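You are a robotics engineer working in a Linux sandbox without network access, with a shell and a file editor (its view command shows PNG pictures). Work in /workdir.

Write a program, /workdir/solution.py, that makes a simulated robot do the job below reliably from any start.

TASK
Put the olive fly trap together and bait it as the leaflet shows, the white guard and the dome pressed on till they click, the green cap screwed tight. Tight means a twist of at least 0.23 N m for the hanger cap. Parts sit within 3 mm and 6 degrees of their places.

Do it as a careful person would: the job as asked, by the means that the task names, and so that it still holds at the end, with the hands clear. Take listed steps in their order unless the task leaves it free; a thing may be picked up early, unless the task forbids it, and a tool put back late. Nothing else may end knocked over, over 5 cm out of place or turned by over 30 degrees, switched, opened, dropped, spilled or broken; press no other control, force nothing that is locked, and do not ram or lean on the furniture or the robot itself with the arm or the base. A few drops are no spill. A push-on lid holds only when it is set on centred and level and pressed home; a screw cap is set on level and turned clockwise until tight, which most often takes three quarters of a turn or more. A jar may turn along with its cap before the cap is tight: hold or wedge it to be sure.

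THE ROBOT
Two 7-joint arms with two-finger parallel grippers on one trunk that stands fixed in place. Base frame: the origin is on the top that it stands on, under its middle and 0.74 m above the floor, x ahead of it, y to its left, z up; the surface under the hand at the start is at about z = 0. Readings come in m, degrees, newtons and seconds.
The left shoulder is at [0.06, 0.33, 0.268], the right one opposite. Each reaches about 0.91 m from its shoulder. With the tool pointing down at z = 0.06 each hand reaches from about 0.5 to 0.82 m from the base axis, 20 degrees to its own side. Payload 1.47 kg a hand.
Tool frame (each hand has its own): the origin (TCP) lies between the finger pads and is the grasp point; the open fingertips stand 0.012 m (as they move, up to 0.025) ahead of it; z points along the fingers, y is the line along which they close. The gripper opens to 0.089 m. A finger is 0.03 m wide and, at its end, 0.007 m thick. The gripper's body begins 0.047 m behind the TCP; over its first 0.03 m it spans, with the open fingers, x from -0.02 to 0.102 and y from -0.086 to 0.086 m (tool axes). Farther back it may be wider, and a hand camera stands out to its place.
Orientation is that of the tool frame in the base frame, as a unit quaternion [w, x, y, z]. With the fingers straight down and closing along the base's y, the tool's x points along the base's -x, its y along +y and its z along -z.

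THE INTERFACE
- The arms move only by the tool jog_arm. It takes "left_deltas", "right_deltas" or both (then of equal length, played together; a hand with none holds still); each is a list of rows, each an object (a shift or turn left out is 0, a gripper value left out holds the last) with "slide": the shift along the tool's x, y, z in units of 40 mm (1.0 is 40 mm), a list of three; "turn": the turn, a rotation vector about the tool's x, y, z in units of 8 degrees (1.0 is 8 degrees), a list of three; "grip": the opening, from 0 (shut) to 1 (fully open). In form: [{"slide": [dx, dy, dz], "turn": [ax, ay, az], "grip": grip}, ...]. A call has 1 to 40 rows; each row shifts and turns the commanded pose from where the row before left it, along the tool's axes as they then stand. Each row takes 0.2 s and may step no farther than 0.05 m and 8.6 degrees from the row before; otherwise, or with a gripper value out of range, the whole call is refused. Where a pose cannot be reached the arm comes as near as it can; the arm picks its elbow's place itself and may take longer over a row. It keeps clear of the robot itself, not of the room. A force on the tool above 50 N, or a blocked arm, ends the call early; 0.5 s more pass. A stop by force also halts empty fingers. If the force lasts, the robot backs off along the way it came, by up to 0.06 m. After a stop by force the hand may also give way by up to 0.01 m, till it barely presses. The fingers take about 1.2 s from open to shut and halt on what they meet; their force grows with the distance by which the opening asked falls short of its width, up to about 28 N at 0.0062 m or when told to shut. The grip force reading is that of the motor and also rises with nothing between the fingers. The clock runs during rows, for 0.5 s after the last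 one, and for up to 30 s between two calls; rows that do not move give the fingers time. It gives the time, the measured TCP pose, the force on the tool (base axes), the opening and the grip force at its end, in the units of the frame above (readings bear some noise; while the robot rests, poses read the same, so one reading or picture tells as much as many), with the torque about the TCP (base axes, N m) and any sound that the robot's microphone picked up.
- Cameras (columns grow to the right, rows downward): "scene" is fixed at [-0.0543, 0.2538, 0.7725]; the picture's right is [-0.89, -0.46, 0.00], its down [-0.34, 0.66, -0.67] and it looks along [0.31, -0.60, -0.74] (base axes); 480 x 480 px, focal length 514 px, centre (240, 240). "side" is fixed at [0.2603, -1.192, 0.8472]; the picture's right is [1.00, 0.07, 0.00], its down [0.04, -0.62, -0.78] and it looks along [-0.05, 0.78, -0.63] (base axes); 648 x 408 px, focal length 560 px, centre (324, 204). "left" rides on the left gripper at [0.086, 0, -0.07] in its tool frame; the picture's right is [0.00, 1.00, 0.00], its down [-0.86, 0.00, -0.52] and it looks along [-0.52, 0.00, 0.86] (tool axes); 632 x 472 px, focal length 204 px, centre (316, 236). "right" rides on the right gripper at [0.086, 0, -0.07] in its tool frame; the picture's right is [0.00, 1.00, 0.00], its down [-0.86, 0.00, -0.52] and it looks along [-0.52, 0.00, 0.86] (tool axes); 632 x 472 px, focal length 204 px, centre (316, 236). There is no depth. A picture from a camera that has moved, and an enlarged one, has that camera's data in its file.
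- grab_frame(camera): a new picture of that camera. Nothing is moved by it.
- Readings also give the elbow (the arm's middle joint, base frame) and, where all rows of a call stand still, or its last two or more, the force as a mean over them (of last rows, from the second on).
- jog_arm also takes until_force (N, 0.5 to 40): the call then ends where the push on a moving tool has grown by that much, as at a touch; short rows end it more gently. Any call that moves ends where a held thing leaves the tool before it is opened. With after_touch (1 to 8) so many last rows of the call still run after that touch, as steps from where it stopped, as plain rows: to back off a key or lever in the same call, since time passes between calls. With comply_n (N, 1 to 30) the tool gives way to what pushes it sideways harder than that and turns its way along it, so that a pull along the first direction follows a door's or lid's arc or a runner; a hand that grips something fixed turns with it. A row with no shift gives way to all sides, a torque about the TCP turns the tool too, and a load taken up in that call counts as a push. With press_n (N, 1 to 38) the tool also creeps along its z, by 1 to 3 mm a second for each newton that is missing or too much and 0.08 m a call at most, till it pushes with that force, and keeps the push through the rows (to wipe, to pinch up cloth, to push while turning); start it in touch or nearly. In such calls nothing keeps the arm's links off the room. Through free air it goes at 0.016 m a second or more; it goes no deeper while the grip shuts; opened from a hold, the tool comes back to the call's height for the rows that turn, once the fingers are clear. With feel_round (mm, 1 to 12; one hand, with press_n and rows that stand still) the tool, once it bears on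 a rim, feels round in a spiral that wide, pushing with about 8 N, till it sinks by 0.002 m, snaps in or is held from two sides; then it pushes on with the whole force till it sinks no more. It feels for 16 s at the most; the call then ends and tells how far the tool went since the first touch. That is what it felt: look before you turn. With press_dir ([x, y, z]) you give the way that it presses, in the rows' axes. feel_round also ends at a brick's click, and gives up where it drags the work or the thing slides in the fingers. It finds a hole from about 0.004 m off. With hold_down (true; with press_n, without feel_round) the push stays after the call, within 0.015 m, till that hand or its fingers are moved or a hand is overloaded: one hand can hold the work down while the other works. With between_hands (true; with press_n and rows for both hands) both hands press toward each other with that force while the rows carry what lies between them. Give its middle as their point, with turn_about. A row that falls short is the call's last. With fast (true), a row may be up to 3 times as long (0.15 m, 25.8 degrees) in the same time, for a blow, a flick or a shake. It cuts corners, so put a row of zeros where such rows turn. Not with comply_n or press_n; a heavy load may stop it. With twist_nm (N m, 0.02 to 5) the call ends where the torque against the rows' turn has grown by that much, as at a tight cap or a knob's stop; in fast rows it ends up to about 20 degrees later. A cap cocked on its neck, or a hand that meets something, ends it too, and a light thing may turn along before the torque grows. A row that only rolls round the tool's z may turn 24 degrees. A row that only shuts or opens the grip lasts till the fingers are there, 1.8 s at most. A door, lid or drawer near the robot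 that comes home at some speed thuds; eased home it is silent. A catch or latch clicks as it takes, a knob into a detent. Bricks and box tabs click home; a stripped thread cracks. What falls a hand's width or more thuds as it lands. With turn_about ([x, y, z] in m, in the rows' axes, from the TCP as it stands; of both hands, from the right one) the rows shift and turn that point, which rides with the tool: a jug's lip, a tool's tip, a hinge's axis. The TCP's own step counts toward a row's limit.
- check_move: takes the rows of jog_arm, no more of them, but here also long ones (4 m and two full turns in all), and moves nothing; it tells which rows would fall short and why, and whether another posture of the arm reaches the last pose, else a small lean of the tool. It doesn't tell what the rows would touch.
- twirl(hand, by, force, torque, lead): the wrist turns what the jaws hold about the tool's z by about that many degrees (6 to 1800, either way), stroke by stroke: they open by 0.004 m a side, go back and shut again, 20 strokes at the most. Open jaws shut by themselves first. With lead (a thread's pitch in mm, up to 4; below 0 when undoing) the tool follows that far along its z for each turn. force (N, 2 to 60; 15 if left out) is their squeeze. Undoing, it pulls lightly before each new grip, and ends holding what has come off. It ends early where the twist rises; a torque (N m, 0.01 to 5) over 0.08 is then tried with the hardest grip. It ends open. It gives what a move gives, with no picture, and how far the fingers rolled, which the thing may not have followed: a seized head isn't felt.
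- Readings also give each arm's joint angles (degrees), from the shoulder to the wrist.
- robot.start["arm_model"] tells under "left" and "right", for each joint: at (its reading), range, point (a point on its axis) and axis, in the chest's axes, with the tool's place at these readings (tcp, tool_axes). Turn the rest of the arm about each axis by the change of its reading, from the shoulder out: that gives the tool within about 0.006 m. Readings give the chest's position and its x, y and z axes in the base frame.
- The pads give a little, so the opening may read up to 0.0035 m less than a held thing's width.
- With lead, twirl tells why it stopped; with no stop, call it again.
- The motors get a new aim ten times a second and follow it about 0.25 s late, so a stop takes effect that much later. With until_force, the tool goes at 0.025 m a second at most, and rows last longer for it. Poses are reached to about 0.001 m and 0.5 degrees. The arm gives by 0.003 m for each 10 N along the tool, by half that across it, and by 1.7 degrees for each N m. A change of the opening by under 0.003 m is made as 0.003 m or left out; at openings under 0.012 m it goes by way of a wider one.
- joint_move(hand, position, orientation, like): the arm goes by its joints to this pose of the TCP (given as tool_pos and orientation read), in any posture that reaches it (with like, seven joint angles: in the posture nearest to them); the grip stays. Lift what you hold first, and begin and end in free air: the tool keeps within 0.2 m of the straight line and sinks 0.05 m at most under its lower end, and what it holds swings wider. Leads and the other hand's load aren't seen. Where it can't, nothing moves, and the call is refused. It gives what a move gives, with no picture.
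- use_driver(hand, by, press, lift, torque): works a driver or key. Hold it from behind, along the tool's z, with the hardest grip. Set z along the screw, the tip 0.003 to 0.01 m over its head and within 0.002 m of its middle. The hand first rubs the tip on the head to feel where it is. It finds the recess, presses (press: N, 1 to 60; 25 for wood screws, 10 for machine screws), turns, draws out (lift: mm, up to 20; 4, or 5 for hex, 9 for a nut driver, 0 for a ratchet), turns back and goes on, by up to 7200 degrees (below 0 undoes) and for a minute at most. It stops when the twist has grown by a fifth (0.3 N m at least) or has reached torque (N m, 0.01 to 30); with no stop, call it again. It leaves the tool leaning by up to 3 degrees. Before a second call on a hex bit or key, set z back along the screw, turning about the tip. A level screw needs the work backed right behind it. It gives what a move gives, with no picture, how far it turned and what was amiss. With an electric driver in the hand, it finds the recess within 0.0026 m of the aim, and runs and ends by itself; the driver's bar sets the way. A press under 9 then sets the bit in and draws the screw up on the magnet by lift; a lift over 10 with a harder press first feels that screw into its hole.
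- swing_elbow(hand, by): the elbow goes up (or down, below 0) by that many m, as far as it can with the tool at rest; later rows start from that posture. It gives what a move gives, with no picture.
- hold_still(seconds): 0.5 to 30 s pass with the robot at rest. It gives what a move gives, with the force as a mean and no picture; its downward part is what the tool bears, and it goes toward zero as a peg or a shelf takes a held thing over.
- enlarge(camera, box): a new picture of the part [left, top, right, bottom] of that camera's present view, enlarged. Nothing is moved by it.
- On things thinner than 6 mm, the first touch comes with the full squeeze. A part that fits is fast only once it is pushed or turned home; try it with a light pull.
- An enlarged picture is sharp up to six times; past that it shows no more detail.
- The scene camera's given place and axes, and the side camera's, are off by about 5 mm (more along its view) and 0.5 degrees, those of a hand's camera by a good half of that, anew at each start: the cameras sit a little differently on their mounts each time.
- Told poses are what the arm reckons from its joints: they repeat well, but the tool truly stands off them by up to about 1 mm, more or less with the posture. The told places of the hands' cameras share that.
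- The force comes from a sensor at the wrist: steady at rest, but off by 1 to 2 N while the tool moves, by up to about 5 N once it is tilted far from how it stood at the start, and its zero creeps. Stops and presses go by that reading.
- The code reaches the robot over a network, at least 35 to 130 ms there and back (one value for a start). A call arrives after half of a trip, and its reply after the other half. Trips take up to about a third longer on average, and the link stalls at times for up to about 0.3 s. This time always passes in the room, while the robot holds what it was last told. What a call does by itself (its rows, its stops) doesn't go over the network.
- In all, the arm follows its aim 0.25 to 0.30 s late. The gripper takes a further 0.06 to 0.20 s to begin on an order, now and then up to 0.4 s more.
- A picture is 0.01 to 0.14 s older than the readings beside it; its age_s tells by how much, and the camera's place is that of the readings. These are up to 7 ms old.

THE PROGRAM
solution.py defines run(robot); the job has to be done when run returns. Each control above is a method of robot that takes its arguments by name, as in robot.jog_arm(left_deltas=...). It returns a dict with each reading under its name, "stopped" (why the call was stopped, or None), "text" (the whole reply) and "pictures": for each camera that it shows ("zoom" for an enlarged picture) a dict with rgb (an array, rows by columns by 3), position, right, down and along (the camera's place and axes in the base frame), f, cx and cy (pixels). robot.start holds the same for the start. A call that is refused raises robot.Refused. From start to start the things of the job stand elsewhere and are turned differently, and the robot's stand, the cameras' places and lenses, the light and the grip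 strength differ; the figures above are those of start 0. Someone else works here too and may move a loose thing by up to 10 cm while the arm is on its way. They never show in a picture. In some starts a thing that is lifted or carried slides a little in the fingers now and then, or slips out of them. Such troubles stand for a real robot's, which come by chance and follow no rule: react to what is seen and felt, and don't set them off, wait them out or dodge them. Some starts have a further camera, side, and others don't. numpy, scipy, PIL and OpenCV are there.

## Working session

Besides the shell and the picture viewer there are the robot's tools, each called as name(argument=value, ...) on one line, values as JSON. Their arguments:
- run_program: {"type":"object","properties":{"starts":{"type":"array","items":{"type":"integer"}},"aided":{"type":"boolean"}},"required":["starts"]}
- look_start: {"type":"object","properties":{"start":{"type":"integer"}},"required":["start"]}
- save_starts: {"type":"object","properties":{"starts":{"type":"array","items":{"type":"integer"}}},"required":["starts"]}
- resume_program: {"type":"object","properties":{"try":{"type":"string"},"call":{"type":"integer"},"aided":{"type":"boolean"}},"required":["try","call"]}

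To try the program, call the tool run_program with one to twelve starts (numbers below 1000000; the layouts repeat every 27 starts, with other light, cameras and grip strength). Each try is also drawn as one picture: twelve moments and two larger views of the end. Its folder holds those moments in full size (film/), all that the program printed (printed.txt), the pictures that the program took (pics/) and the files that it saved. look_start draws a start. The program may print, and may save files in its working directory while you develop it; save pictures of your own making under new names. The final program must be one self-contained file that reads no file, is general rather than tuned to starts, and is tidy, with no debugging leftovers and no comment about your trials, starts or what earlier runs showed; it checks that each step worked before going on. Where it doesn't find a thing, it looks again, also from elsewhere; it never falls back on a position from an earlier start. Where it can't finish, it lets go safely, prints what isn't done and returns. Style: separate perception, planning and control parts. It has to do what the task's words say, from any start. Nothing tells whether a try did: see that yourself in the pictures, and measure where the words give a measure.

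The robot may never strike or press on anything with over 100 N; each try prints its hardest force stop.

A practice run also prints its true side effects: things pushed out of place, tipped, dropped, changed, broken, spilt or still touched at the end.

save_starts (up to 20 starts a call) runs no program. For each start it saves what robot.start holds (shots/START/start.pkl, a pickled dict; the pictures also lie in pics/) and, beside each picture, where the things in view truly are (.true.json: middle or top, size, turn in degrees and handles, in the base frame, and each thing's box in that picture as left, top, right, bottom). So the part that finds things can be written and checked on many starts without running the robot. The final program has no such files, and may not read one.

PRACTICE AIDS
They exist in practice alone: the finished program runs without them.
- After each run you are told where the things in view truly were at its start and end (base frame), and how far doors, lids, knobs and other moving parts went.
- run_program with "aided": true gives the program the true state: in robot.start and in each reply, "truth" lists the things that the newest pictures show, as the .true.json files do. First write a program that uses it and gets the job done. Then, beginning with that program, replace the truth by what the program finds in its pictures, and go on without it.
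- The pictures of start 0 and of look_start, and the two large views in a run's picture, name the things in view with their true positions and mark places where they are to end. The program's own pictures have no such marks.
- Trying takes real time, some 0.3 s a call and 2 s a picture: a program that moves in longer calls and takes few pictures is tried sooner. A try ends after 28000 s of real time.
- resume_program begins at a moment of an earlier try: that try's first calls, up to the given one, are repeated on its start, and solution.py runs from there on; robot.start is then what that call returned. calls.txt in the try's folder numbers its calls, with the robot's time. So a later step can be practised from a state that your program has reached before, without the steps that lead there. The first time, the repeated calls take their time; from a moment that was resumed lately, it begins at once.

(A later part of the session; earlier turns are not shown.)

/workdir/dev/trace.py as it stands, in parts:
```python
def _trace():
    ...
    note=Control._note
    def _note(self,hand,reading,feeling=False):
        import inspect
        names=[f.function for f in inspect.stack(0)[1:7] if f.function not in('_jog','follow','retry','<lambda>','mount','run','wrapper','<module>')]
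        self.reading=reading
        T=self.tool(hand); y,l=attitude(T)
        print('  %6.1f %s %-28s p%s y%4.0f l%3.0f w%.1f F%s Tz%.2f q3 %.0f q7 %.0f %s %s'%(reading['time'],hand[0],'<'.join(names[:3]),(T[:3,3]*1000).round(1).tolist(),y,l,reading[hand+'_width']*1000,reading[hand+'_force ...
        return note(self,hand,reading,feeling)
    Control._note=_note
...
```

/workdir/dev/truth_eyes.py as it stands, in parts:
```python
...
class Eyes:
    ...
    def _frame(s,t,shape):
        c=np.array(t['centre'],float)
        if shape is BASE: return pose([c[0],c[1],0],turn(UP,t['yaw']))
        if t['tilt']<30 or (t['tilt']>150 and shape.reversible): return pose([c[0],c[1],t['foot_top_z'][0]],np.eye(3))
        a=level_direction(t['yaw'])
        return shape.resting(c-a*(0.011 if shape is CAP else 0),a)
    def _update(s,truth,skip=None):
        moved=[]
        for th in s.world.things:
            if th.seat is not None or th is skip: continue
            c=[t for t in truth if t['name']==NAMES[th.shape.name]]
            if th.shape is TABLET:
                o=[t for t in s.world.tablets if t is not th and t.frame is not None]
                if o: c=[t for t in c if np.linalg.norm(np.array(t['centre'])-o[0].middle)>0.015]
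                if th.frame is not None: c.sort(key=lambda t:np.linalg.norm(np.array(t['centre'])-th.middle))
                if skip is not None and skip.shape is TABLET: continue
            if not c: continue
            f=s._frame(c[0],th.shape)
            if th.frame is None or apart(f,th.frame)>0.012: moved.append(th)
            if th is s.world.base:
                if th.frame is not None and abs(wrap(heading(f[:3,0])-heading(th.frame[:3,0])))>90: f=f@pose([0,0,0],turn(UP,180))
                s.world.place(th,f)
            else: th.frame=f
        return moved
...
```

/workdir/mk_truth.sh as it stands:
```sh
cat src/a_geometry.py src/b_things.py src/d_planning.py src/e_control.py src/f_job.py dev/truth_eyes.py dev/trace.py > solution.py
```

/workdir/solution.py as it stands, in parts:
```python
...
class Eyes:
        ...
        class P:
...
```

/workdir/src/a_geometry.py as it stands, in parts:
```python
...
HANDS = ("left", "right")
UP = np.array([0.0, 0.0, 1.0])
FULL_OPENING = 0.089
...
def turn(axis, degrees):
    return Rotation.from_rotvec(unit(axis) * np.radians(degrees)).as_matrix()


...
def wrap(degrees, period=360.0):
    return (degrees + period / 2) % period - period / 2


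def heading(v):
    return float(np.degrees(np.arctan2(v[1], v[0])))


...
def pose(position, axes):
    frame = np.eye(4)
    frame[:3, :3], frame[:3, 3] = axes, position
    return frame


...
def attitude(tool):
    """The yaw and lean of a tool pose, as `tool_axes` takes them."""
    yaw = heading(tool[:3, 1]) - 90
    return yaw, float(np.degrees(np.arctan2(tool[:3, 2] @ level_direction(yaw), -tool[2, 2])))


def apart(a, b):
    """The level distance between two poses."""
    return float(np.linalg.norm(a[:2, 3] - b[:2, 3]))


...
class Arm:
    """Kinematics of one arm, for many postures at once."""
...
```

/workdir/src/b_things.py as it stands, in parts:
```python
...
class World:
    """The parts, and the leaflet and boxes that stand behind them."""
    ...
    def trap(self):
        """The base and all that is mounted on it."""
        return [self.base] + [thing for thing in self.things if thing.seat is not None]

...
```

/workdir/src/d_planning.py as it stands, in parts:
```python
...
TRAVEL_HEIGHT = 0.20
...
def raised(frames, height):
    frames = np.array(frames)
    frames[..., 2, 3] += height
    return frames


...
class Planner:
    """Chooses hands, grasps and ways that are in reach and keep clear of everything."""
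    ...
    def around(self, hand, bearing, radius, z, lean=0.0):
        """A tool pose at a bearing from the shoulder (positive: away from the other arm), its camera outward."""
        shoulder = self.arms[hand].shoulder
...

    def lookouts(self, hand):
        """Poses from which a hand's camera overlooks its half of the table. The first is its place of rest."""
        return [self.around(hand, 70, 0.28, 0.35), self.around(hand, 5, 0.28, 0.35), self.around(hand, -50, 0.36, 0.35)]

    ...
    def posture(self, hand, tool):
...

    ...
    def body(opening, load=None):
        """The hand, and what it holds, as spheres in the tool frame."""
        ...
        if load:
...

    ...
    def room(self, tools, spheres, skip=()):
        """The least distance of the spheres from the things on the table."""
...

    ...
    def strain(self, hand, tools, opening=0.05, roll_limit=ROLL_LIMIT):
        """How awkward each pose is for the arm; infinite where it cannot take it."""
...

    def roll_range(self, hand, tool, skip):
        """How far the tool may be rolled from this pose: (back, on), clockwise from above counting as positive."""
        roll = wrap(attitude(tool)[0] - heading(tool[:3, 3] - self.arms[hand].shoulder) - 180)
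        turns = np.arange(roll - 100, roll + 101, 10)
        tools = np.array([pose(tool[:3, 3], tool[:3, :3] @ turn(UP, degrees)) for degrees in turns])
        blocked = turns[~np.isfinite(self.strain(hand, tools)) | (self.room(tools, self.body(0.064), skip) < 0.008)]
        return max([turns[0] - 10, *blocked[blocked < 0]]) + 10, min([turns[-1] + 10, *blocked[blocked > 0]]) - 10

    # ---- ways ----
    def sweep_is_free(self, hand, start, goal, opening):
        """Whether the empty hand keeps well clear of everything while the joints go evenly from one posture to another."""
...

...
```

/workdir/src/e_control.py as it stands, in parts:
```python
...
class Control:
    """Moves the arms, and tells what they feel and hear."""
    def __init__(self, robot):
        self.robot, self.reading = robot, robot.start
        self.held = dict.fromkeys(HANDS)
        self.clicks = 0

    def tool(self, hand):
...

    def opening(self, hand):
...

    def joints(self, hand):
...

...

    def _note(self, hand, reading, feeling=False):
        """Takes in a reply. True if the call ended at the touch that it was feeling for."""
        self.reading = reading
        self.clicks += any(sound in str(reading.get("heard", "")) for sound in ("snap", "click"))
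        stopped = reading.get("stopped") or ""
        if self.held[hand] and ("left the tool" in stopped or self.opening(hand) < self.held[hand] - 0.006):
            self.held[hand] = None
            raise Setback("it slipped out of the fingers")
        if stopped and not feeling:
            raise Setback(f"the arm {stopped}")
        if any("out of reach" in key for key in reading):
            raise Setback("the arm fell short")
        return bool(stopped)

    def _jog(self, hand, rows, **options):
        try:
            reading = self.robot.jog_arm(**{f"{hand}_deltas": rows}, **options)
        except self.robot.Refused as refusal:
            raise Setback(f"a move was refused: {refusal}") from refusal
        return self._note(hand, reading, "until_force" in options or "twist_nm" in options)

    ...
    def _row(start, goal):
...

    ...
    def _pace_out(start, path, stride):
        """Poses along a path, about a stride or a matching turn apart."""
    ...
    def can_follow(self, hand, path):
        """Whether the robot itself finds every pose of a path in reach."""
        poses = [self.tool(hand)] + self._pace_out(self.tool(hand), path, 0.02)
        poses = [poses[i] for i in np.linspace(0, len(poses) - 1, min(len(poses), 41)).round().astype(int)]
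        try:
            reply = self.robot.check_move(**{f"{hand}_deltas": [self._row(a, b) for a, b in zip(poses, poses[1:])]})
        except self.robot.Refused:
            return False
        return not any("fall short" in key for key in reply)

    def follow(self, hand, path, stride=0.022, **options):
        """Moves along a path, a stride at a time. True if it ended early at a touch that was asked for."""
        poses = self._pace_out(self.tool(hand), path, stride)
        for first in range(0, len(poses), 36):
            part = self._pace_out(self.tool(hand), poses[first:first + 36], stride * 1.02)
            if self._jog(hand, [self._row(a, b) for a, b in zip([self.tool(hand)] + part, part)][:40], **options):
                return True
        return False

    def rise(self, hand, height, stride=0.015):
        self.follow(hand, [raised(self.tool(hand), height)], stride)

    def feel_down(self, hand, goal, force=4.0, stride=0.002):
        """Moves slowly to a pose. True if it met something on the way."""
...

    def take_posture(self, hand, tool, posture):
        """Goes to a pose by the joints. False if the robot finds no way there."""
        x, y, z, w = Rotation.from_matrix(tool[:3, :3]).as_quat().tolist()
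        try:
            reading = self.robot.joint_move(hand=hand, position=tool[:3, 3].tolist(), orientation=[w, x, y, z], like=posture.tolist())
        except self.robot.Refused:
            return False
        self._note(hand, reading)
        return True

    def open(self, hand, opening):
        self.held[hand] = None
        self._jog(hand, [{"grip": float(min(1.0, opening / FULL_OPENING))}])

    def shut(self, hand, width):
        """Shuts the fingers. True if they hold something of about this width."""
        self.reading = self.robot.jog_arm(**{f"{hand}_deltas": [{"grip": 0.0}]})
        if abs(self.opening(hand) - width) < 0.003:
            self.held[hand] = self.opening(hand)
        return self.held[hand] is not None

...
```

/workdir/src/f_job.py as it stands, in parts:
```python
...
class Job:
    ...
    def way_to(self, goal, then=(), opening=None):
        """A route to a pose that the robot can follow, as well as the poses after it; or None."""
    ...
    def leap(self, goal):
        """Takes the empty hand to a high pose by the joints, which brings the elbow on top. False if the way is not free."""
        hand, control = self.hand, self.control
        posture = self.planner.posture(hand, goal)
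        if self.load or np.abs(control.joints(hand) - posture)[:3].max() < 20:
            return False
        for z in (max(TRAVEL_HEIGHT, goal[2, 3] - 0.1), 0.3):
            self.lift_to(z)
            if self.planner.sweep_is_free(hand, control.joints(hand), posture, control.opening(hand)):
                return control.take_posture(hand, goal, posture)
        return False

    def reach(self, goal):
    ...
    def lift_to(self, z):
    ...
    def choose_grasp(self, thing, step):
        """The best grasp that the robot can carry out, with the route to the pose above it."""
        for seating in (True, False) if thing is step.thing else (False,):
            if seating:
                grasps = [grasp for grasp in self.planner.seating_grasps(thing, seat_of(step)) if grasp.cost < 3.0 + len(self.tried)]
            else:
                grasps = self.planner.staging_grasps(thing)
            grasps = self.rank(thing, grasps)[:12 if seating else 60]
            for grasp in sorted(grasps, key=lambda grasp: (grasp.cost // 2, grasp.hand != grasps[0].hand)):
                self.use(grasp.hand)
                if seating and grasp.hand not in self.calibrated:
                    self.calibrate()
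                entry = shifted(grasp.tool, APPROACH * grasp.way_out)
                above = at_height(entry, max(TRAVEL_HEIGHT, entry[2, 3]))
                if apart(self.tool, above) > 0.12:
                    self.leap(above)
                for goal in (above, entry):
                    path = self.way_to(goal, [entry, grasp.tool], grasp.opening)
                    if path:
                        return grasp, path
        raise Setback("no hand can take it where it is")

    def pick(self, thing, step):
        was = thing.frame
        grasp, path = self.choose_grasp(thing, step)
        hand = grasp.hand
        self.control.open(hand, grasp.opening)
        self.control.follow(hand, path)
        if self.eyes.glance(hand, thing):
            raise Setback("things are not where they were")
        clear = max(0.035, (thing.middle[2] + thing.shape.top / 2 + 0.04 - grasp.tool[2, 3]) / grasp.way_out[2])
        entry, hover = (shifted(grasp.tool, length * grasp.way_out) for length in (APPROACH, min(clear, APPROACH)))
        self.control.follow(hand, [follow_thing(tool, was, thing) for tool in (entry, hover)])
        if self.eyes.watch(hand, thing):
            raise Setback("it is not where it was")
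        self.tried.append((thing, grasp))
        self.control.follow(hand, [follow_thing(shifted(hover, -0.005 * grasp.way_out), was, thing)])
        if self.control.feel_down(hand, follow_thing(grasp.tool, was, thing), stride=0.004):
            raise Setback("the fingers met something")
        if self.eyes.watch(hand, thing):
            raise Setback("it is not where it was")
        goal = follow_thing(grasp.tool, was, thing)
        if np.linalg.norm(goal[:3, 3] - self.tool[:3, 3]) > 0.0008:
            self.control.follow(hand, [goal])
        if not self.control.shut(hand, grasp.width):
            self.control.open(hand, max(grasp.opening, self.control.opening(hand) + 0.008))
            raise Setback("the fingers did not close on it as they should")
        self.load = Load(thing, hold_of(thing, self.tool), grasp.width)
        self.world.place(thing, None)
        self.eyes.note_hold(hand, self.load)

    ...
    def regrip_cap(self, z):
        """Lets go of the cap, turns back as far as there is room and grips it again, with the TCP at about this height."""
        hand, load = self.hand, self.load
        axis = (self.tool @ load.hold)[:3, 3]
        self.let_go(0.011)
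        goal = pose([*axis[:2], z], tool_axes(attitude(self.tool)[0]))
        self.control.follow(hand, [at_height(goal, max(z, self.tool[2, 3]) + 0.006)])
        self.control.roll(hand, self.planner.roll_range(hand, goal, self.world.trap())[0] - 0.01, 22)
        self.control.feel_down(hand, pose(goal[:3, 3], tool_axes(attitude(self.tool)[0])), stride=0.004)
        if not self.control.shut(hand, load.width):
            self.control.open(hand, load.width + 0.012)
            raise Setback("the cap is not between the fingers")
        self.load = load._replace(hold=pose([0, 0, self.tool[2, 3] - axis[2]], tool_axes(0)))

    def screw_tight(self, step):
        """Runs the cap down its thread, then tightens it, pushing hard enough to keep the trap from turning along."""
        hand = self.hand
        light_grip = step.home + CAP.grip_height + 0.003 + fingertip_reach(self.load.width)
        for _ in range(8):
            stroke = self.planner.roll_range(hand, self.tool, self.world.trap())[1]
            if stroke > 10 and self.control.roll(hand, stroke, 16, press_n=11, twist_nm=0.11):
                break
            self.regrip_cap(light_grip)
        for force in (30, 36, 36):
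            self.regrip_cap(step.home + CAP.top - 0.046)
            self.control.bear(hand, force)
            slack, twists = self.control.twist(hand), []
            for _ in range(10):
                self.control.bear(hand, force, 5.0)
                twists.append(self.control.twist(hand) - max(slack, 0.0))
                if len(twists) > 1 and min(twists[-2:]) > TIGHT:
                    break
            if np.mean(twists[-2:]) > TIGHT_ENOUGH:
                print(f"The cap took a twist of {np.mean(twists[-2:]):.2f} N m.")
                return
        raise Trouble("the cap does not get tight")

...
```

```bash
cd /workdir && grep -n "hanger cap: the arm fell short" -B14 -A6 runs/021_start6/printed.txt | cut -c1-330; grep -c CANNOT runs/021_start6/printed.txt; grep -n "hanger cap: things are not" -B22 -A8 runs/021_start2/printed.txt | cut -c1-160; grep -m1 "torque grew" runs/021_start1/calls.txt | cut -c1-400; sed -n 100,102p runs/021_start1/calls.txt | cut -c1-400
cat > dev/x2.py <<'EOF'

def run(robot):
    start=robot.start
    chest = pose(start["chest position"], np.array(start["chest axes"]).T)
    arms = {hand: Arm(start["arm_model"][hand], chest) for hand in HANDS}
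    W=World(); C=Control(robot); P=Planner(arms,W)
    for h in HANDS: C.rise(h,0.35-C.tool(h)[2,3])
    for h in HANDS+HANDS:
        g=P.lookouts(h)[0]; C.take_posture(h,g,P.posture(h,g))
    h='left'
    for r,b in((0.3,-10),(0.55,-50)):
        g=P.around(h,b,r,0.3); C.take_posture(h,g,P.posture(h,g))
        def show(tag): print(tag,((np.linalg.inv(g)@C.tool(h))[:3,3]*1000).round(1).tolist())
        show('start')
        for ax in (0,1):
            for s in (1,-1):
                for i in range(6):
                    v=[0,0,0]; v[ax]=s*0.3/40
                    C._jog(h,[{'slide':v}]); show('ax%d %+.1f'%(ax,s*0.3*(i+1)))
        for i in range(8):
            C._jog(h,[{'slide':[0,0,4/40]}]*3); show('down')
        for i in range(8):
            C.feel_down(h,raised(g,-0.096-0.006*(i+1))); show('corrected down')
        C._jog(h,[{}]*5); show('wait')
        r=robot.jog_arm(left_deltas=[{'slide':[0,0,0.05]}],until_force=4); print(r['text'])
EOF
cat src/a_geometry.py src/b_things.py src/d_planning.py src/e_control.py dev/x2.py > solution.py
```

```text
261-   509.4 l pick                         p[309.6, -115.7, 199.3] y  60 l  0 w68.3 F[-0.1, 0.6, -0.3] Tz0.00 q3 115 q7 93  
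262-   511.2 l pick                         p[310.1, -114.7, 94.6] y  60 l  0 w68.3 F[0.1, 0.3, -0.5] Tz0.00 q3 119 q7 88  
263-   512.3 l pick                         p[310.4, -114.7, 89.5] y  60 l -0 w68.3 F[0.1, 0.2, -0.8] Tz0.01 q3 121 q7 88  
264-   516.0 l feel_down<pick               p[310.0, -115.5, 34.6] y  60 l  0 w68.3 F[0.4, -0.2, -0.5] Tz-0.01 q3 124 q7 87  
265-   522.6 l reach<line_up<insert         p[315.3, 125.6, 206.7] y-270 l  0 w50.5 F[0.1, 0.6, -0.4] Tz0.00 q3 85 q7 94  
266-   in hand hanger cap [-0.5  0.3 -0.1] tilt 0 expected 0.4
267-   523.8 l line_up<insert               p[316.2, 125.9, 207.0] y-270 l -0 w50.5 F[0.0, 0.5, -0.7] Tz0.00 q3 84 q7 94  
268-   525.9 l feel_down<insert             p[316.5, 126.0, 180.3] y-270 l -0 w50.5 F[0.0, 0.2, -0.4] Tz0.01 q3 88 q7 92  
269-   526.9 l feel_down<insert             p[316.6, 126.0, 177.6] y  90 l  0 w50.5 F[0.1, 0.5, -0.4] Tz0.01 q3 89 q7 91  
270-   529.2 l feel_down<insert             p[315.5, 126.0, 166.0] y-270 l -0 w50.5 F[-0.1, -0.1, 0.1] Tz0.01 q3 90 q7 91 stopped in row 8 (left hand): the force on the tool changed by as much as was asked; the c 
271-   530.7 l roll<screw_tight             p[315.7, 126.0, 165.5] y  41 l  0 w50.5 F[-3.2, 1.6, 11.1] Tz0.04 q3 99 q7 54  
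272-   532.4 l open<let_go<regrip_cap       p[315.8, 126.1, 165.5] y  41 l  0 w61.3 F[0.1, 0.3, -0.2] Tz0.01 q3 99 q7 54  
273-   533.3 l regrip_cap<screw_tight       p[315.7, 126.0, 167.7] y  41 l  0 w61.3 F[-0.4, 0.4, -0.5] Tz0.00 q3 99 q7 54  
274-   535.9 l roll<regrip_cap<screw_tight  p[314.8, 127.3, 167.4] y-152 l -0 w61.3 F[0.1, 0.3, -0.6] Tz0.01 q3 71 q7 176  {'left hand out of reach, approached as far as the arm can': 'row 9 (row 9: joint 6, 7 at its end (1 is at the shoulder); short by 0.001 m and 13.0 degrees)'}
275:hanger cap: the arm fell short
276-   CANNOT left [0.315 0.127 0.2  ] [-152.   -0.] left hand would fall short: row 1, 2 (row 1: joint 6, 7 at its end (1 is at the shoulder); short by 0.008 m and 0.0 degrees; another posture of the arm reaches the last pose)
277-   CANNOT left [0.315 0.127 0.184] [-152.   -0.] left hand would fall short: row 1 (row 1: joint 6, 7 at its end (1 is at the shoulder); short by 0.008 m and 0.0 degrees; another posture of the arm reaches the last pose)
278-   CANNOT left [0.315 0.127 0.25 ] [-152.   -0.] left hand would fall short: row 1, 2, 3, 4, 5 (row 1: joint 6, 7 at its end (1 is at the shoulder); short by 0.008 m and 0.0 degrees; another posture of the arm reaches the last pose)
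279-   CANNOT left [0.315 0.127 0.209] [-152.   -0.] left hand would fall short: row 2 (row 2: joint 6, 7 at its end (1 is at the shoulder); short by 0.015 m and 0.0 degrees; another posture of the arm reaches the last pose)
280-   CANNOT left [0.315 0.127 0.3  ] [-152.   -0.] left hand would fall short: row 1, 2, 3, 4, 5, 6, 7 (row 1: joint 6, 7 at its end (1 is at the shoulder); short by 0.01 m and 0.0 degrees; another posture of the arm reaches the last pose)
281-   CANNOT left [0.315 0.127 0.234] [-152.   -0.] left hand would fall short: row 1, 2, 3, 4 (row 1: joint 6, 7 at its end (1 is at the shoulder); short by 0.008 m and 0.0 degrees; another posture of the arm reaches the last pose)
46
157-   281.0 l feel_down<insert             p[214.7, -52.3, 179.5] y-255 l  0 w16.3 F[-0.1, -0.4, -0.2] Tz-0.01 q3 12 q7 -9  
158-   282.2 l open<let_go                  p[214.7, -52.2, 179.5] y-255 l  0 w28.1 F[-0.1, -0.5, -0.2] Tz-0.01 q3 12 q7 -9  
159-   283.4 l check                        p[214.4, -51.7, 215.8] y-255 l  0 w28.1 F[-0.2, -0.5, -0.2] Tz-0.01 q3 12 q7 -9  
160-   sits scent lure 1.0 0.0
161-   285.0 l rise<lift_to<leap            p[214.7, -52.4, 249.6] y-255 l  0 w28.1 F[-0.4, -0.3, -0.1] Tz-0.01 q3 12 q7 -9  
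162-   288.2 l take_posture<leap<reach      p[155.4, 593.2, 349.9] y-110 l  0 w28.1 F[-0.3, -0.4, -0.2] Tz-0.01 q3 -2 q7 1  
163-   290.3 r take_posture<leap<choose_grasp p[248.1, -406.1, 199.6] y-145 l 28 w37.5 F[0.0, -0.1, -0.4] Tz0.00 q3 -0 q7 -32  
164-   291.6 r open<pick                    p[248.1, -406.1, 199.7] y-145 l 28 w67.6 F[0.4, -0.1, -0.5] Tz-0.01 q3 -0 q7 -32  
165-   292.4 r pick                         p[248.1, -406.1, 200.7] y-145 l 28 w67.6 F[0.7, 0.1, -0.8] Tz-0.02 q3 -0 q7 -32  
166-   294.1 r pick                         p[247.9, -406.6, 97.2] y-145 l 28 w67.6 F[0.9, -0.2, -0.8] Tz-0.04 q3 -2 q7 -27  
167-   295.0 r pick                         p[247.9, -405.5, 92.8] y-145 l 28 w67.6 F[0.6, -0.3, -0.3] Tz-0.04 q3 -1 q7 -27  
168-   298.6 r feel_down<pick               p[248.1, -406.2, 31.7] y-145 l 28 w67.6 F[0.9, -0.1, -0.2] Tz-0.04 q3 -1 q7 -20  
169-   299.5 r pick                         p[248.4, -406.3, 32.6] y-145 l 28 w67.6 F[0.9, -0.2, -0.3] Tz-0.04 q3 -2 q7 -21  
170-   304.9 r set_down                     p[332.3, -488.3, 47.6] y-120 l 28 w49.9 F[0.3, -0.1, -0.8] Tz-0.01 q3 -7 q7 -41  
171-   in hand hanger cap [-0.4  0.7  0.3] tilt 90 expected 89.8
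172-   305.9 r set_down                     p[331.7, -488.6, 47.1] y-120 l 28 w49.9 F[0.2, 0.1, -0.8] Tz0.00 q3 -7 q7 -41  
173-   308.3 r feel_down<set_down           p[331.6, -488.4, 32.8] y-120 l 28 w49.9 F[0.2, 0.2, 0.3] Tz-0.02 q3 -7 q7 -39 stopped in row 10 (right hand): the fo
174-   309.5 r open<let_go<set_down         p[331.6, -488.4, 32.7] y-120 l 28 w62.1 F[0.3, 0.3, -0.2] Tz0.00 q3 -7 q7 -39  
175-   311.2 r back_off<set_down            p[347.7, -459.8, 94.6] y-120 l 28 w62.1 F[-0.2, 0.0, -0.7] Tz0.00 q3 -3 q7 -45  
176-   313.3 r rise<lift_to<back_off        p[347.6, -459.7, 200.1] y-120 l 28 w62.1 F[0.4, 0.0, -0.5] Tz-0.03 q3 -2 q7 -54  
177-   314.6 r open<pick                    p[347.8, -459.6, 200.2] y-120 l 28 w68.1 F[0.5, -0.1, -0.5] Tz-0.03 q3 -2 q7 -54  
178-   320.4 r pick                         p[322.8, -504.8, 200.2] y  60 l 34 w68.1 F[1.4, 0.7, 0.7] Tz0.06 q3 -20 q7 57  
179:hanger cap: things are not where they were
180-   321.6 r open<pick                    p[322.6, -504.6, 199.7] y  60 l 34 w68.1 F[1.2, 0.9, 0.7] Tz0.05 q3 -20 q7 56  
181-   325.0 r pick                         p[332.3, -507.7, 200.7] y-209 l -0 w68.1 F[1.1, 0.7, -0.2] Tz-0.01 q3 -13 q7 2  
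182-   326.7 r pick                         p[331.8, -508.1, 97.7] y-209 l -0 w68.1 F[0.9, 0.5, 0.1] Tz-0.01 q3 -15 q7 1  
183-   327.6 r pick                         p[332.1, -508.1, 92.4] y-209 l -0 w68.1 F[0.6, 0.8, -0.2] Tz0.00 q3 -16 q7 1  
184-   331.0 r feel_down<pick               p[331.9, -508.1, 36.4] y-209 l  0 w68.1 F[0.7, 0.2, -0.1] Tz0.00 q3 -17 q7 -3  
185-   334.0 r open<pick                    p[331.9, -507.9, 36.5] y-209 l  0 w72.0 F[0.8, 0.2, 0.0] Tz0.00 q3 -17 q7 -3  
186-hanger cap: the fingers did not close on it as they should
187-   335.7 r back_off<regain              p[331.2, -508.2, 106.4] y-209 l -0 w72.0 F[0.8, 0.6, -0.2] Tz-0.01 q3 -15 q7 1  
100 107.3 s enlarge
101 108.2 s jog_arm
102 110.8 s jog_arm
```

run_program(starts=[1], aided=true)

```text
start 1: the program ran to its end; ended at 102 s after 92 calls; force stops 0; side effects: none; picture: runs/022_start1/film.png
truly, at the start (base frame, m): fly trap base middle [0.356, 0.278, 0.021], turned -134.0 degrees; bait tablet middle [0.233, 0.265, 0.01], turned -92.0 degrees; bait tablet middle [0.306, 0.483, 0.01], turned 102.0 degrees; lure cage middle [0.359, 0.535, 0.024], turned 123.0 degrees; scent lure middle [0.234, 0.152, 0.026], turned 109.0 degrees; bee guard middle [0.334, 0.125, 0.007], turned 169.0 degrees; trap dome middle [0.126, 0.118, 0.054], turned -176.0 degrees; hanger cap middle [0.266, -0.22, 0.025], turned 12.0 degrees; fly trap leaflet middle [0.59, 0.181, 0.133], turned -84.0 degrees; left harvest box middle [0.59, 0.64, 0.038], turned -92.0 degrees; right harvest box middle [0.59, -0.24, 0.038], turned -88.0 degrees
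truly, at the end (base frame, m): fly trap base middle [0.356, 0.278, 0.021], turned -134.0 degrees; bait tablet middle [0.233, 0.265, 0.01], turned -92.0 degrees; bait tablet middle [0.306, 0.483, 0.01], turned 102.0 degrees; lure cage middle [0.359, 0.535, 0.024], turned 123.0 degrees; scent lure middle [0.234, 0.152, 0.026], turned 109.0 degrees; bee guard middle [0.334, 0.125, 0.007], turned 169.0 degrees; trap dome middle [0.126, 0.118, 0.054], turned -176.0 degrees; hanger cap middle [0.266, -0.22, 0.025], turned 12.0 degrees; right harvest box middle [0.59, -0.24, 0.038], turned -88.0 degrees; fly trap leaflet middle [0.59, 0.181, 0.133], turned -84.0 degrees
eft_grasp_force: 0.0
left_joint angles: [9.6, -28.5, 0.5, 156.5, 0.2, 51.9, -0.3]
left_elbow: [-0.0329, 0.3449, 0.5511]
right_tool_pos: [0.1555, -0.5934, 0.3506]
right_orientation: [-0.002, 0.82, -0.572, 0.0]
right_force: [0.4, -0.1, 0.0]
right_ft_torque: [0.02, 0.05, -0.01]
right_width: 0.0887
right_grasp_force: 0.0
right_joint angles: [-67.7, -38.2, -1.7, 130.0, -0.9, 88.4, 0.9]
right_elbow: [0.005, -0.201, 0.5312]
left joints allow a turn about the tool's z of: [230.0, -230.0]
chest position: [0.0001, 0.0001, 0.2679]
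chest axes: [[1.0, 0.0, 0.0], [0.0, 1.0, 0.0], [0.0, 0.0, 1.0]]
start [0.2, 0.4, 0.3]
ax0 +0.3 [-0.1, -0.1, 0.4]
ax0 +0.6 [-0.0, -0.1, 0.4]
ax0 +0.9 [0.9, 0.6, 0.3]
ax0 +1.2 [1.5, -0.3, 0.4]
ax0 +1.5 [1.4, -0.2, 0.4]
ax0 +1.8 [1.4, -0.2, 0.4]
ax0 -0.3 [1.4, -0.2, 0.4]
ax0 -0.6 [1.4, -0.2, 0.4]
ax0 -0.9 [1.4, -0.2, 0.4]
ax0 -1.2 [0.6, -0.2, -0.3]
ax0 -1.5 [0.7, -0.3, -0.2]
ax0 -1.8 [0.7, -0.3, -0.2]
ax1 +0.3 [0.1, 0.7, -0.3]
ax1 +0.6 [0.3, 0.6, -0.3]
ax1 +0.9 [0.2, 0.6, -0.3]
ax1 +1.2 [0.2, 0.6, -0.3]
ax1 +1.5 [-0.7, 1.5, -0.3]
ax1 +1.8 [-0.5, 1.3, -0.3]
ax1 -0.3 [-0.5, 1.3, -0.3]
ax1 -0.6 [-0.5, 1.3, -0.3]
ax1 -0.9 [0.1, 0.6, -0.3]
ax1 -1.2 [0.2, 0.6, -0.3]
ax1 -1.5 [0.1, 0.6, -0.3]
ax1 -1.8 [0.1, 0.6, -0.3]
down [-0.1, 0.0, 12.2]
down [0.1, -0.4, 24.5]
down [0.3, -0.1, 36.4]
down [0.1, 0.1, 48.1]
down [0.5, -0.2, 60.4]
down [0.4, -0.2, 72.3]
down [0.3, -0.2, 84.2]
down [-0.5, 0.1, 96.2]
corrected down [1.4, -0.5, 101.7]
corrected down [-0.1, 0.1, 107.9]
corrected down [-0.9, 0.7, 114.0]
corrected down [-0.0, -0.2, 120.0]
corrected down [0.5, -0.3, 126.1]
corrected down [-0.1, 0.4, 132.3]
corrected down [-0.3, 0.4, 137.9]
corrected down [0.2, -0.1, 143.7]
wait [0.3, -0.1, 143.5]
time: 101.8
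left_tool_pos: [0.4138, -0.0914, 0.154]
left_orientation: [-0.004, 0.907, -0.422, -0.002]
left_force: [-0.1, -0.1, 0.1]
left_ft_torque: [0.02, -0.02, 0.0]
left_width: 0.0887
left_grasp_force: 0.1
left_joint angles: [49.0, 19.6, 1.2, 104.0, -0.8, 56.8, 0.6]
left_elbow: [0.1559, 0.2178, 0.5259]
right_tool_pos: [0.1555, -0.5934, 0.3506]
right_orientation: [-0.002, 0.82, -0.572, 0.0]
right_force: [0.2, -0.2, 0.0]
right_ft_torque: [0.02, 0.04, -0.01]
right_width: 0.0887
right_grasp_force: 0.0
right_joint angles: [-67.6, -38.2, -1.7, 130.0, -0.9, 88.4, 0.9]
right_elbow: [0.005, -0.201, 0.5312]
left joints allow a turn about the tool's z of: [210.0, -180.0]
chest position: [0.0001, 0.0001, 0.2679]
chest axes: [[1.0, 0.0, 0.0], [0.0, 1.0, 0.0], [0.0, 0.0, 1.0]]
```

```bash
cd /workdir && head -60 runs/022_start1/printed.txt | cut -c1-60 | tr '\n' ';'
```

```text
start [-0.2, 0.7, -0.1];ax0 +0.3 [-0.2, 0.3, -0.3];ax0 +0.6 [0.9, -0.1, -0.5];ax0 +0.9 [0.9, -0.1, -0.5];ax0 +1.2 [0.8, -0.1, -0.4];ax0 +1.5 [1.9, -0.2, -0.1];ax0 +1.8 [1.8, -0.1, -0.1];ax0 -0.3 [1.8, -0.1, -0.1];ax0 -0.6 [0.9, 0.0, 0.0];ax0 -0.9 [0.9, 0.0, 0.0];ax0 -1.2 [0.9, 0.0, -0.1];ax0 -1.5 [0.9, 0.0, -0.1];ax0 -1.8 [-0.3, 0.2, -0.1];ax1 +0.3 [-0.3, 0.2, -0.1];ax1 +0.6 [-0.3, 0.2, -0.1];ax1 +0.9 [0.0, 1.1, 0.0];ax1 +1.2 [0.0, 1.1, 0.1];ax1 +1.5 [0.0, 1.1, 0.0];ax1 +1.8 [0.0, 1.1, 0.0];ax1 -0.3 [0.0, 1.1, 0.0];ax1 -0.6 [0.0, 1.1, 0.0];ax1 -0.9 [0.0, 1.1, 0.0];ax1 -1.2 [-0.2, 0.3, 0.0];ax1 -1.5 [-0.3, 0.3, 0.0];ax1 -1.8 [-0.3, 0.4, 0.0];down [-0.3, 0.1, 12.4];down [0.1, 0.3, 24.2];down [0.2, 0.3, 35.7];down [0.2, 0.3, 48.1];down [0.4, 0.2, 59.9];down [0.2, 0.4, 71.8];down [-0.3, 0.3, 84.5];down [0.3, 0.0, 96.7];corrected down [0.4, 0.5, 102.0];corrected down [-1.2, -0.4, 107.2];corrected down [0.1, -0.5, 114.0];corrected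 down [0.6, 0.7, 120.1];corrected down [-0.2, -0.3, 126.3];corrected down [0.0, -0.1, 131.9];corrected down [0.4, -0.2, 137.6];corrected down [-0.2, 0.4, 144.1];wait [-0.2, 0.4, 144.0];time: 56.7;left_tool_pos: [0.3553, 0.2776, 0.1536];left_orientation: [-0.001, 0.996, -0.089, 0.001];left_force: [-0.1, -0.3, 0.1];left_ft_torque: [0.04, -0.01, 0.0];left_width: 0.0887;left_grasp_force: 0.0;left_joint angles: [9.6, -28.5, 0.5, 156.5, 0.2, 51.9, -0.3];left_elbow: [-0.0329, 0.3449, 0.5511];right_tool_pos: [0.1555, -0.5934, 0.3506];right_orientation: [-0.002, 0.82, -0.572, 0.0];right_force: [0.4, -0.1, 0.0];right_ft_torque: [0.02, 0.05, -0.01];right_width: 0.0887;right_grasp_force: 0.0;right_joint angles: [-67.7, -38.2, -1.7, 130.0, -0.9, 88.4, ;right_elbow: [0.005, -0.201, 0.5312];left joints allow a turn about the tool's z of: [230.0, -230;
```

```bash
cd /workdir && grep -h -m2 "commanded pose" runs/0{03,07,10,12}*/printed.txt | cut -c1-500 | head -4; python - <<'EOF'
p='src/e_control.py'; s=open(p).read()
s=s.replace('''        self.held = dict.fromkeys(HANDS)
''','''        self.held = dict.fromkeys(HANDS)
        self.aims = {hand: self.tool(hand) for hand in HANDS}
''')
s=s.replace('''    def _note(self, hand, reading, feeling=False):
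        """Takes in a reply. True if the call ended at the touch that it was feeling for."""
        self.reading = reading
''','''    def _note(self, hand, reading, aim=None, feeling=False):
        """Takes in a reply. True if the call ended at the touch that it was feeling for.

        Rows count from the commanded pose, which the arm follows only to within its play: so that
        pose is kept here, and taken from the readings only when the robot has changed it.
        """
        self.reading = reading
        kept = aim is not None and not reading.get("stopped") and np.abs((aim - self.tool(hand)) * [0.1, 0.1, 0.1, 1]).max() < 0.0018
        self.aims[hand] = aim if kept else self.tool(hand)
''')
s=s.replace('''    def _jog(self, hand, rows, **options):
        try:''','''    def _jog(self, hand, rows, aim=None, **options):
        try:''')
s=s.replace('''return self._note(hand, reading, "until_force" in options''','''return self._note(hand, reading, aim, "until_force" in options''')
s=s.replace('''        poses = [self.tool(hand)] + self._pace_out(self.tool(hand), path, 0.02)
''','''        poses = [self.aims[hand]] + self._pace_out(self.aims[hand], path, 0.02)
''')
s=s.replace('''        poses = self._pace_out(self.tool(hand), path, stride)
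        for first in range(0, len(poses), 36):
            part = self._pace_out(self.tool(hand), poses[first:first + 36], stride * 1.02)
            if self._jog(hand, [self._row(a, b) for a, b in zip([self.tool(hand)] + part, part)][:40], **options):
''','''        poses = self._pace_out(self.aims[hand], path, stride)
        for first in range(0, len(poses), 40):
            part = poses[first:first + 40]
            if self._jog(hand, [self._row(a, b) for a, b in zip([self.aims[hand]] + part, part)], part[-1], **options):
''')
s=s.replace('''        self.follow(hand, [raised(self.tool(hand), height)], stride)''','''        self.follow(hand, [raised(self.aims[hand], height)], stride)''')
s=s.replace('''        self._note(hand, reading)
        return True''','''        self._note(hand, reading, tool)
        return True''')
s=s.replace('''opening / FULL_OPENING))}])''','''opening / FULL_OPENING))}], self.aims[hand])''')
s=s.replace('''        self.reading = self.robot.jog_arm(**{f"{hand}_deltas": [{"grip": 0.0}]})
''','''        self._jog(hand, [{"grip": 0.0}], self.aims[hand])
''')
open(p,'w').write(s)

p='src/d_planning.py'; s=open(p).read()
s=s.replace('''    def roll_range(self, hand, tool, skip):
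        """How far the tool may be rolled from this pose: (back, on), clockwise from above counting as positive."""
        roll = wrap(attitude(tool)[0] - heading(tool[:3, 3] - self.arms[hand].shoulder) - 180)
        turns = np.arange(roll - 100, roll + 101, 10)
        tools = np.array([pose(tool[:3, 3], tool[:3, :3] @ turn(UP, degrees)) for degrees in turns])
        blocked = turns[~np.isfinite(self.strain(hand, tools)) | (self.room(tools, self.body(0.064), skip) < 0.008)]
        return max([turns[0] - 10, *blocked[blocked < 0]]) + 10, min([turns[-1] + 10, *blocked[blocked > 0]]) - 10
''','''    def roll_range(self, hand, tool, joints):
        """How far the tool may be rolled over the trap: (back, on), clockwise from above counting as positive."""
        arm = self.arms[hand]
        middle = -joints[6] * np.sign(arm.axes[6] @ arm.tool[:3, 2])
        turns = np.arange(middle - 100, middle + 101, 10)
        tools = np.array([pose(tool[:3, 3], tool[:3, :3] @ turn(UP, degrees)) for degrees in turns])
        free = np.isfinite(self.strain(hand, tools, roll_limit=180)) & (self.room(tools, self.body(0.064), self.world.trap()) > 0.008)
        blocked = turns[~free]
        return max([turns[0] - 10, *blocked[blocked < 0]]) + 10, min([turns[-1] + 10, *blocked[blocked > 0]]) - 10
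''')
s=s.replace('''    def lookouts(self, hand):''','''    def drawn_in(self, hand, tool):
        """A high pose at an easy distance from the shoulder, about on the way to this one."""
        shoulder = self.arms[hand].shoulder
        return self.around(hand, np.clip(heading(tool[:3, 3] - shoulder) * np.sign(shoulder[1]), -45, 70), 0.33, 0.35)

    def lookouts(self, hand):''')
open(p,'w').write(s)

p='src/f_job.py'; s=open(p).read()
s=s.replace("self.planner.roll_range(hand, goal, self.world.trap())","self.planner.roll_range(hand, goal, self.control.joints(hand))")
s=s.replace("self.planner.roll_range(hand, self.tool, self.world.trap())","self.planner.roll_range(hand, self.tool, self.control.joints(hand))")
s=s.replace('''        for z in (max(TRAVEL_HEIGHT, goal[2, 3] - 0.1), 0.3):
            self.lift_to(z)
            if self.planner.sweep_is_free(hand, control.joints(hand), posture, control.opening(hand)):
                return control.take_posture(hand, goal, posture)
        return False
''','''        self.lift_to(max(TRAVEL_HEIGHT, goal[2, 3] - 0.1))
        for way_point in (None, self.planner.drawn_in(hand, self.tool), self.planner.drawn_in(hand, goal)):
            if way_point is not None and not self.swing(way_point):
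                path = self.way_to(way_point)
                if path:
                    control.follow(hand, path)
                    self.swing(way_point)
            if self.swing(goal):
                return True
        return False

    def swing(self, goal):
        hand, control = self.hand, self.control
        posture = self.planner.posture(hand, goal)
        return (self.planner.sweep_is_free(hand, control.joints(hand), posture, control.opening(hand))
                and control.take_posture(hand, goal, posture))
''')
s=s.replace('''        if self.load or np.abs(control.joints(hand) - posture)[:3].max() < 20:
            return False
''','''        if self.load or np.abs(control.joints(hand) - posture)[:3].max() < 20:
            return False
        if not self.planner.sweep_is_free(hand, posture, posture, control.opening(hand)):
            return False
''')
s=s.replace('''                if apart(self.tool, above) > 0.12:
                    self.leap(above)
''','''                self.leap(above)
''')
s=s.replace('''        self.control.open(hand, grasp.opening)
        self.control.follow(hand, path)
        if self.eyes.glance''','''        self.control.open(hand, grasp.opening)
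        self.control.follow(hand, path)
        if self.eyes.glance''')
open(p,'w').write(s)

p='dev/trace.py'; s=open(p).read()
s=s.replace("def _note(self,hand,reading,feeling=False):","def _note(self,hand,reading,aim=None,feeling=False):").replace("return note(self,hand,reading,feeling)","return note(self,hand,reading,aim,feeling)")
s=s.replace("names=[f.function for f in inspect.stack(0)[1:7] if f.function not in(","names=[f.function for f in inspect.stack(0)[1:8] if f.function not in('rise','take_posture','swing',")
open(p,'w').write(s)
p='dev/truth_eyes.py'; s=open(p).read()
s=s.replace('''            f=s._frame(c[0],th.shape)
''','''            f=s._frame(c[0],th.shape)
            if th.frame is not None and 45<th.tilt<135 and 45<c[0]['tilt']<135: f=s._frame(dict(c[0],yaw=heading(th.frame[:3,2])),th.shape)
''')
open(p,'w').write(s)
EOF
sh mk_truth.sh; python -c "import solution"; grep -o "the commanded pose.*" -rh runs/0*/printed.txt | sort | uniq -c | sort -rn | head -5 | cut -c1-250
```

```text
      8 the commanded pose now lies on the row's line, as far along as the tool got
      7 the commanded pose now lies on the row's line, as far along as the tool got"}
      2 the commanded pose is now the  
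      2 the commanded pose is  
      1 the commanded pose is now the measured one
```

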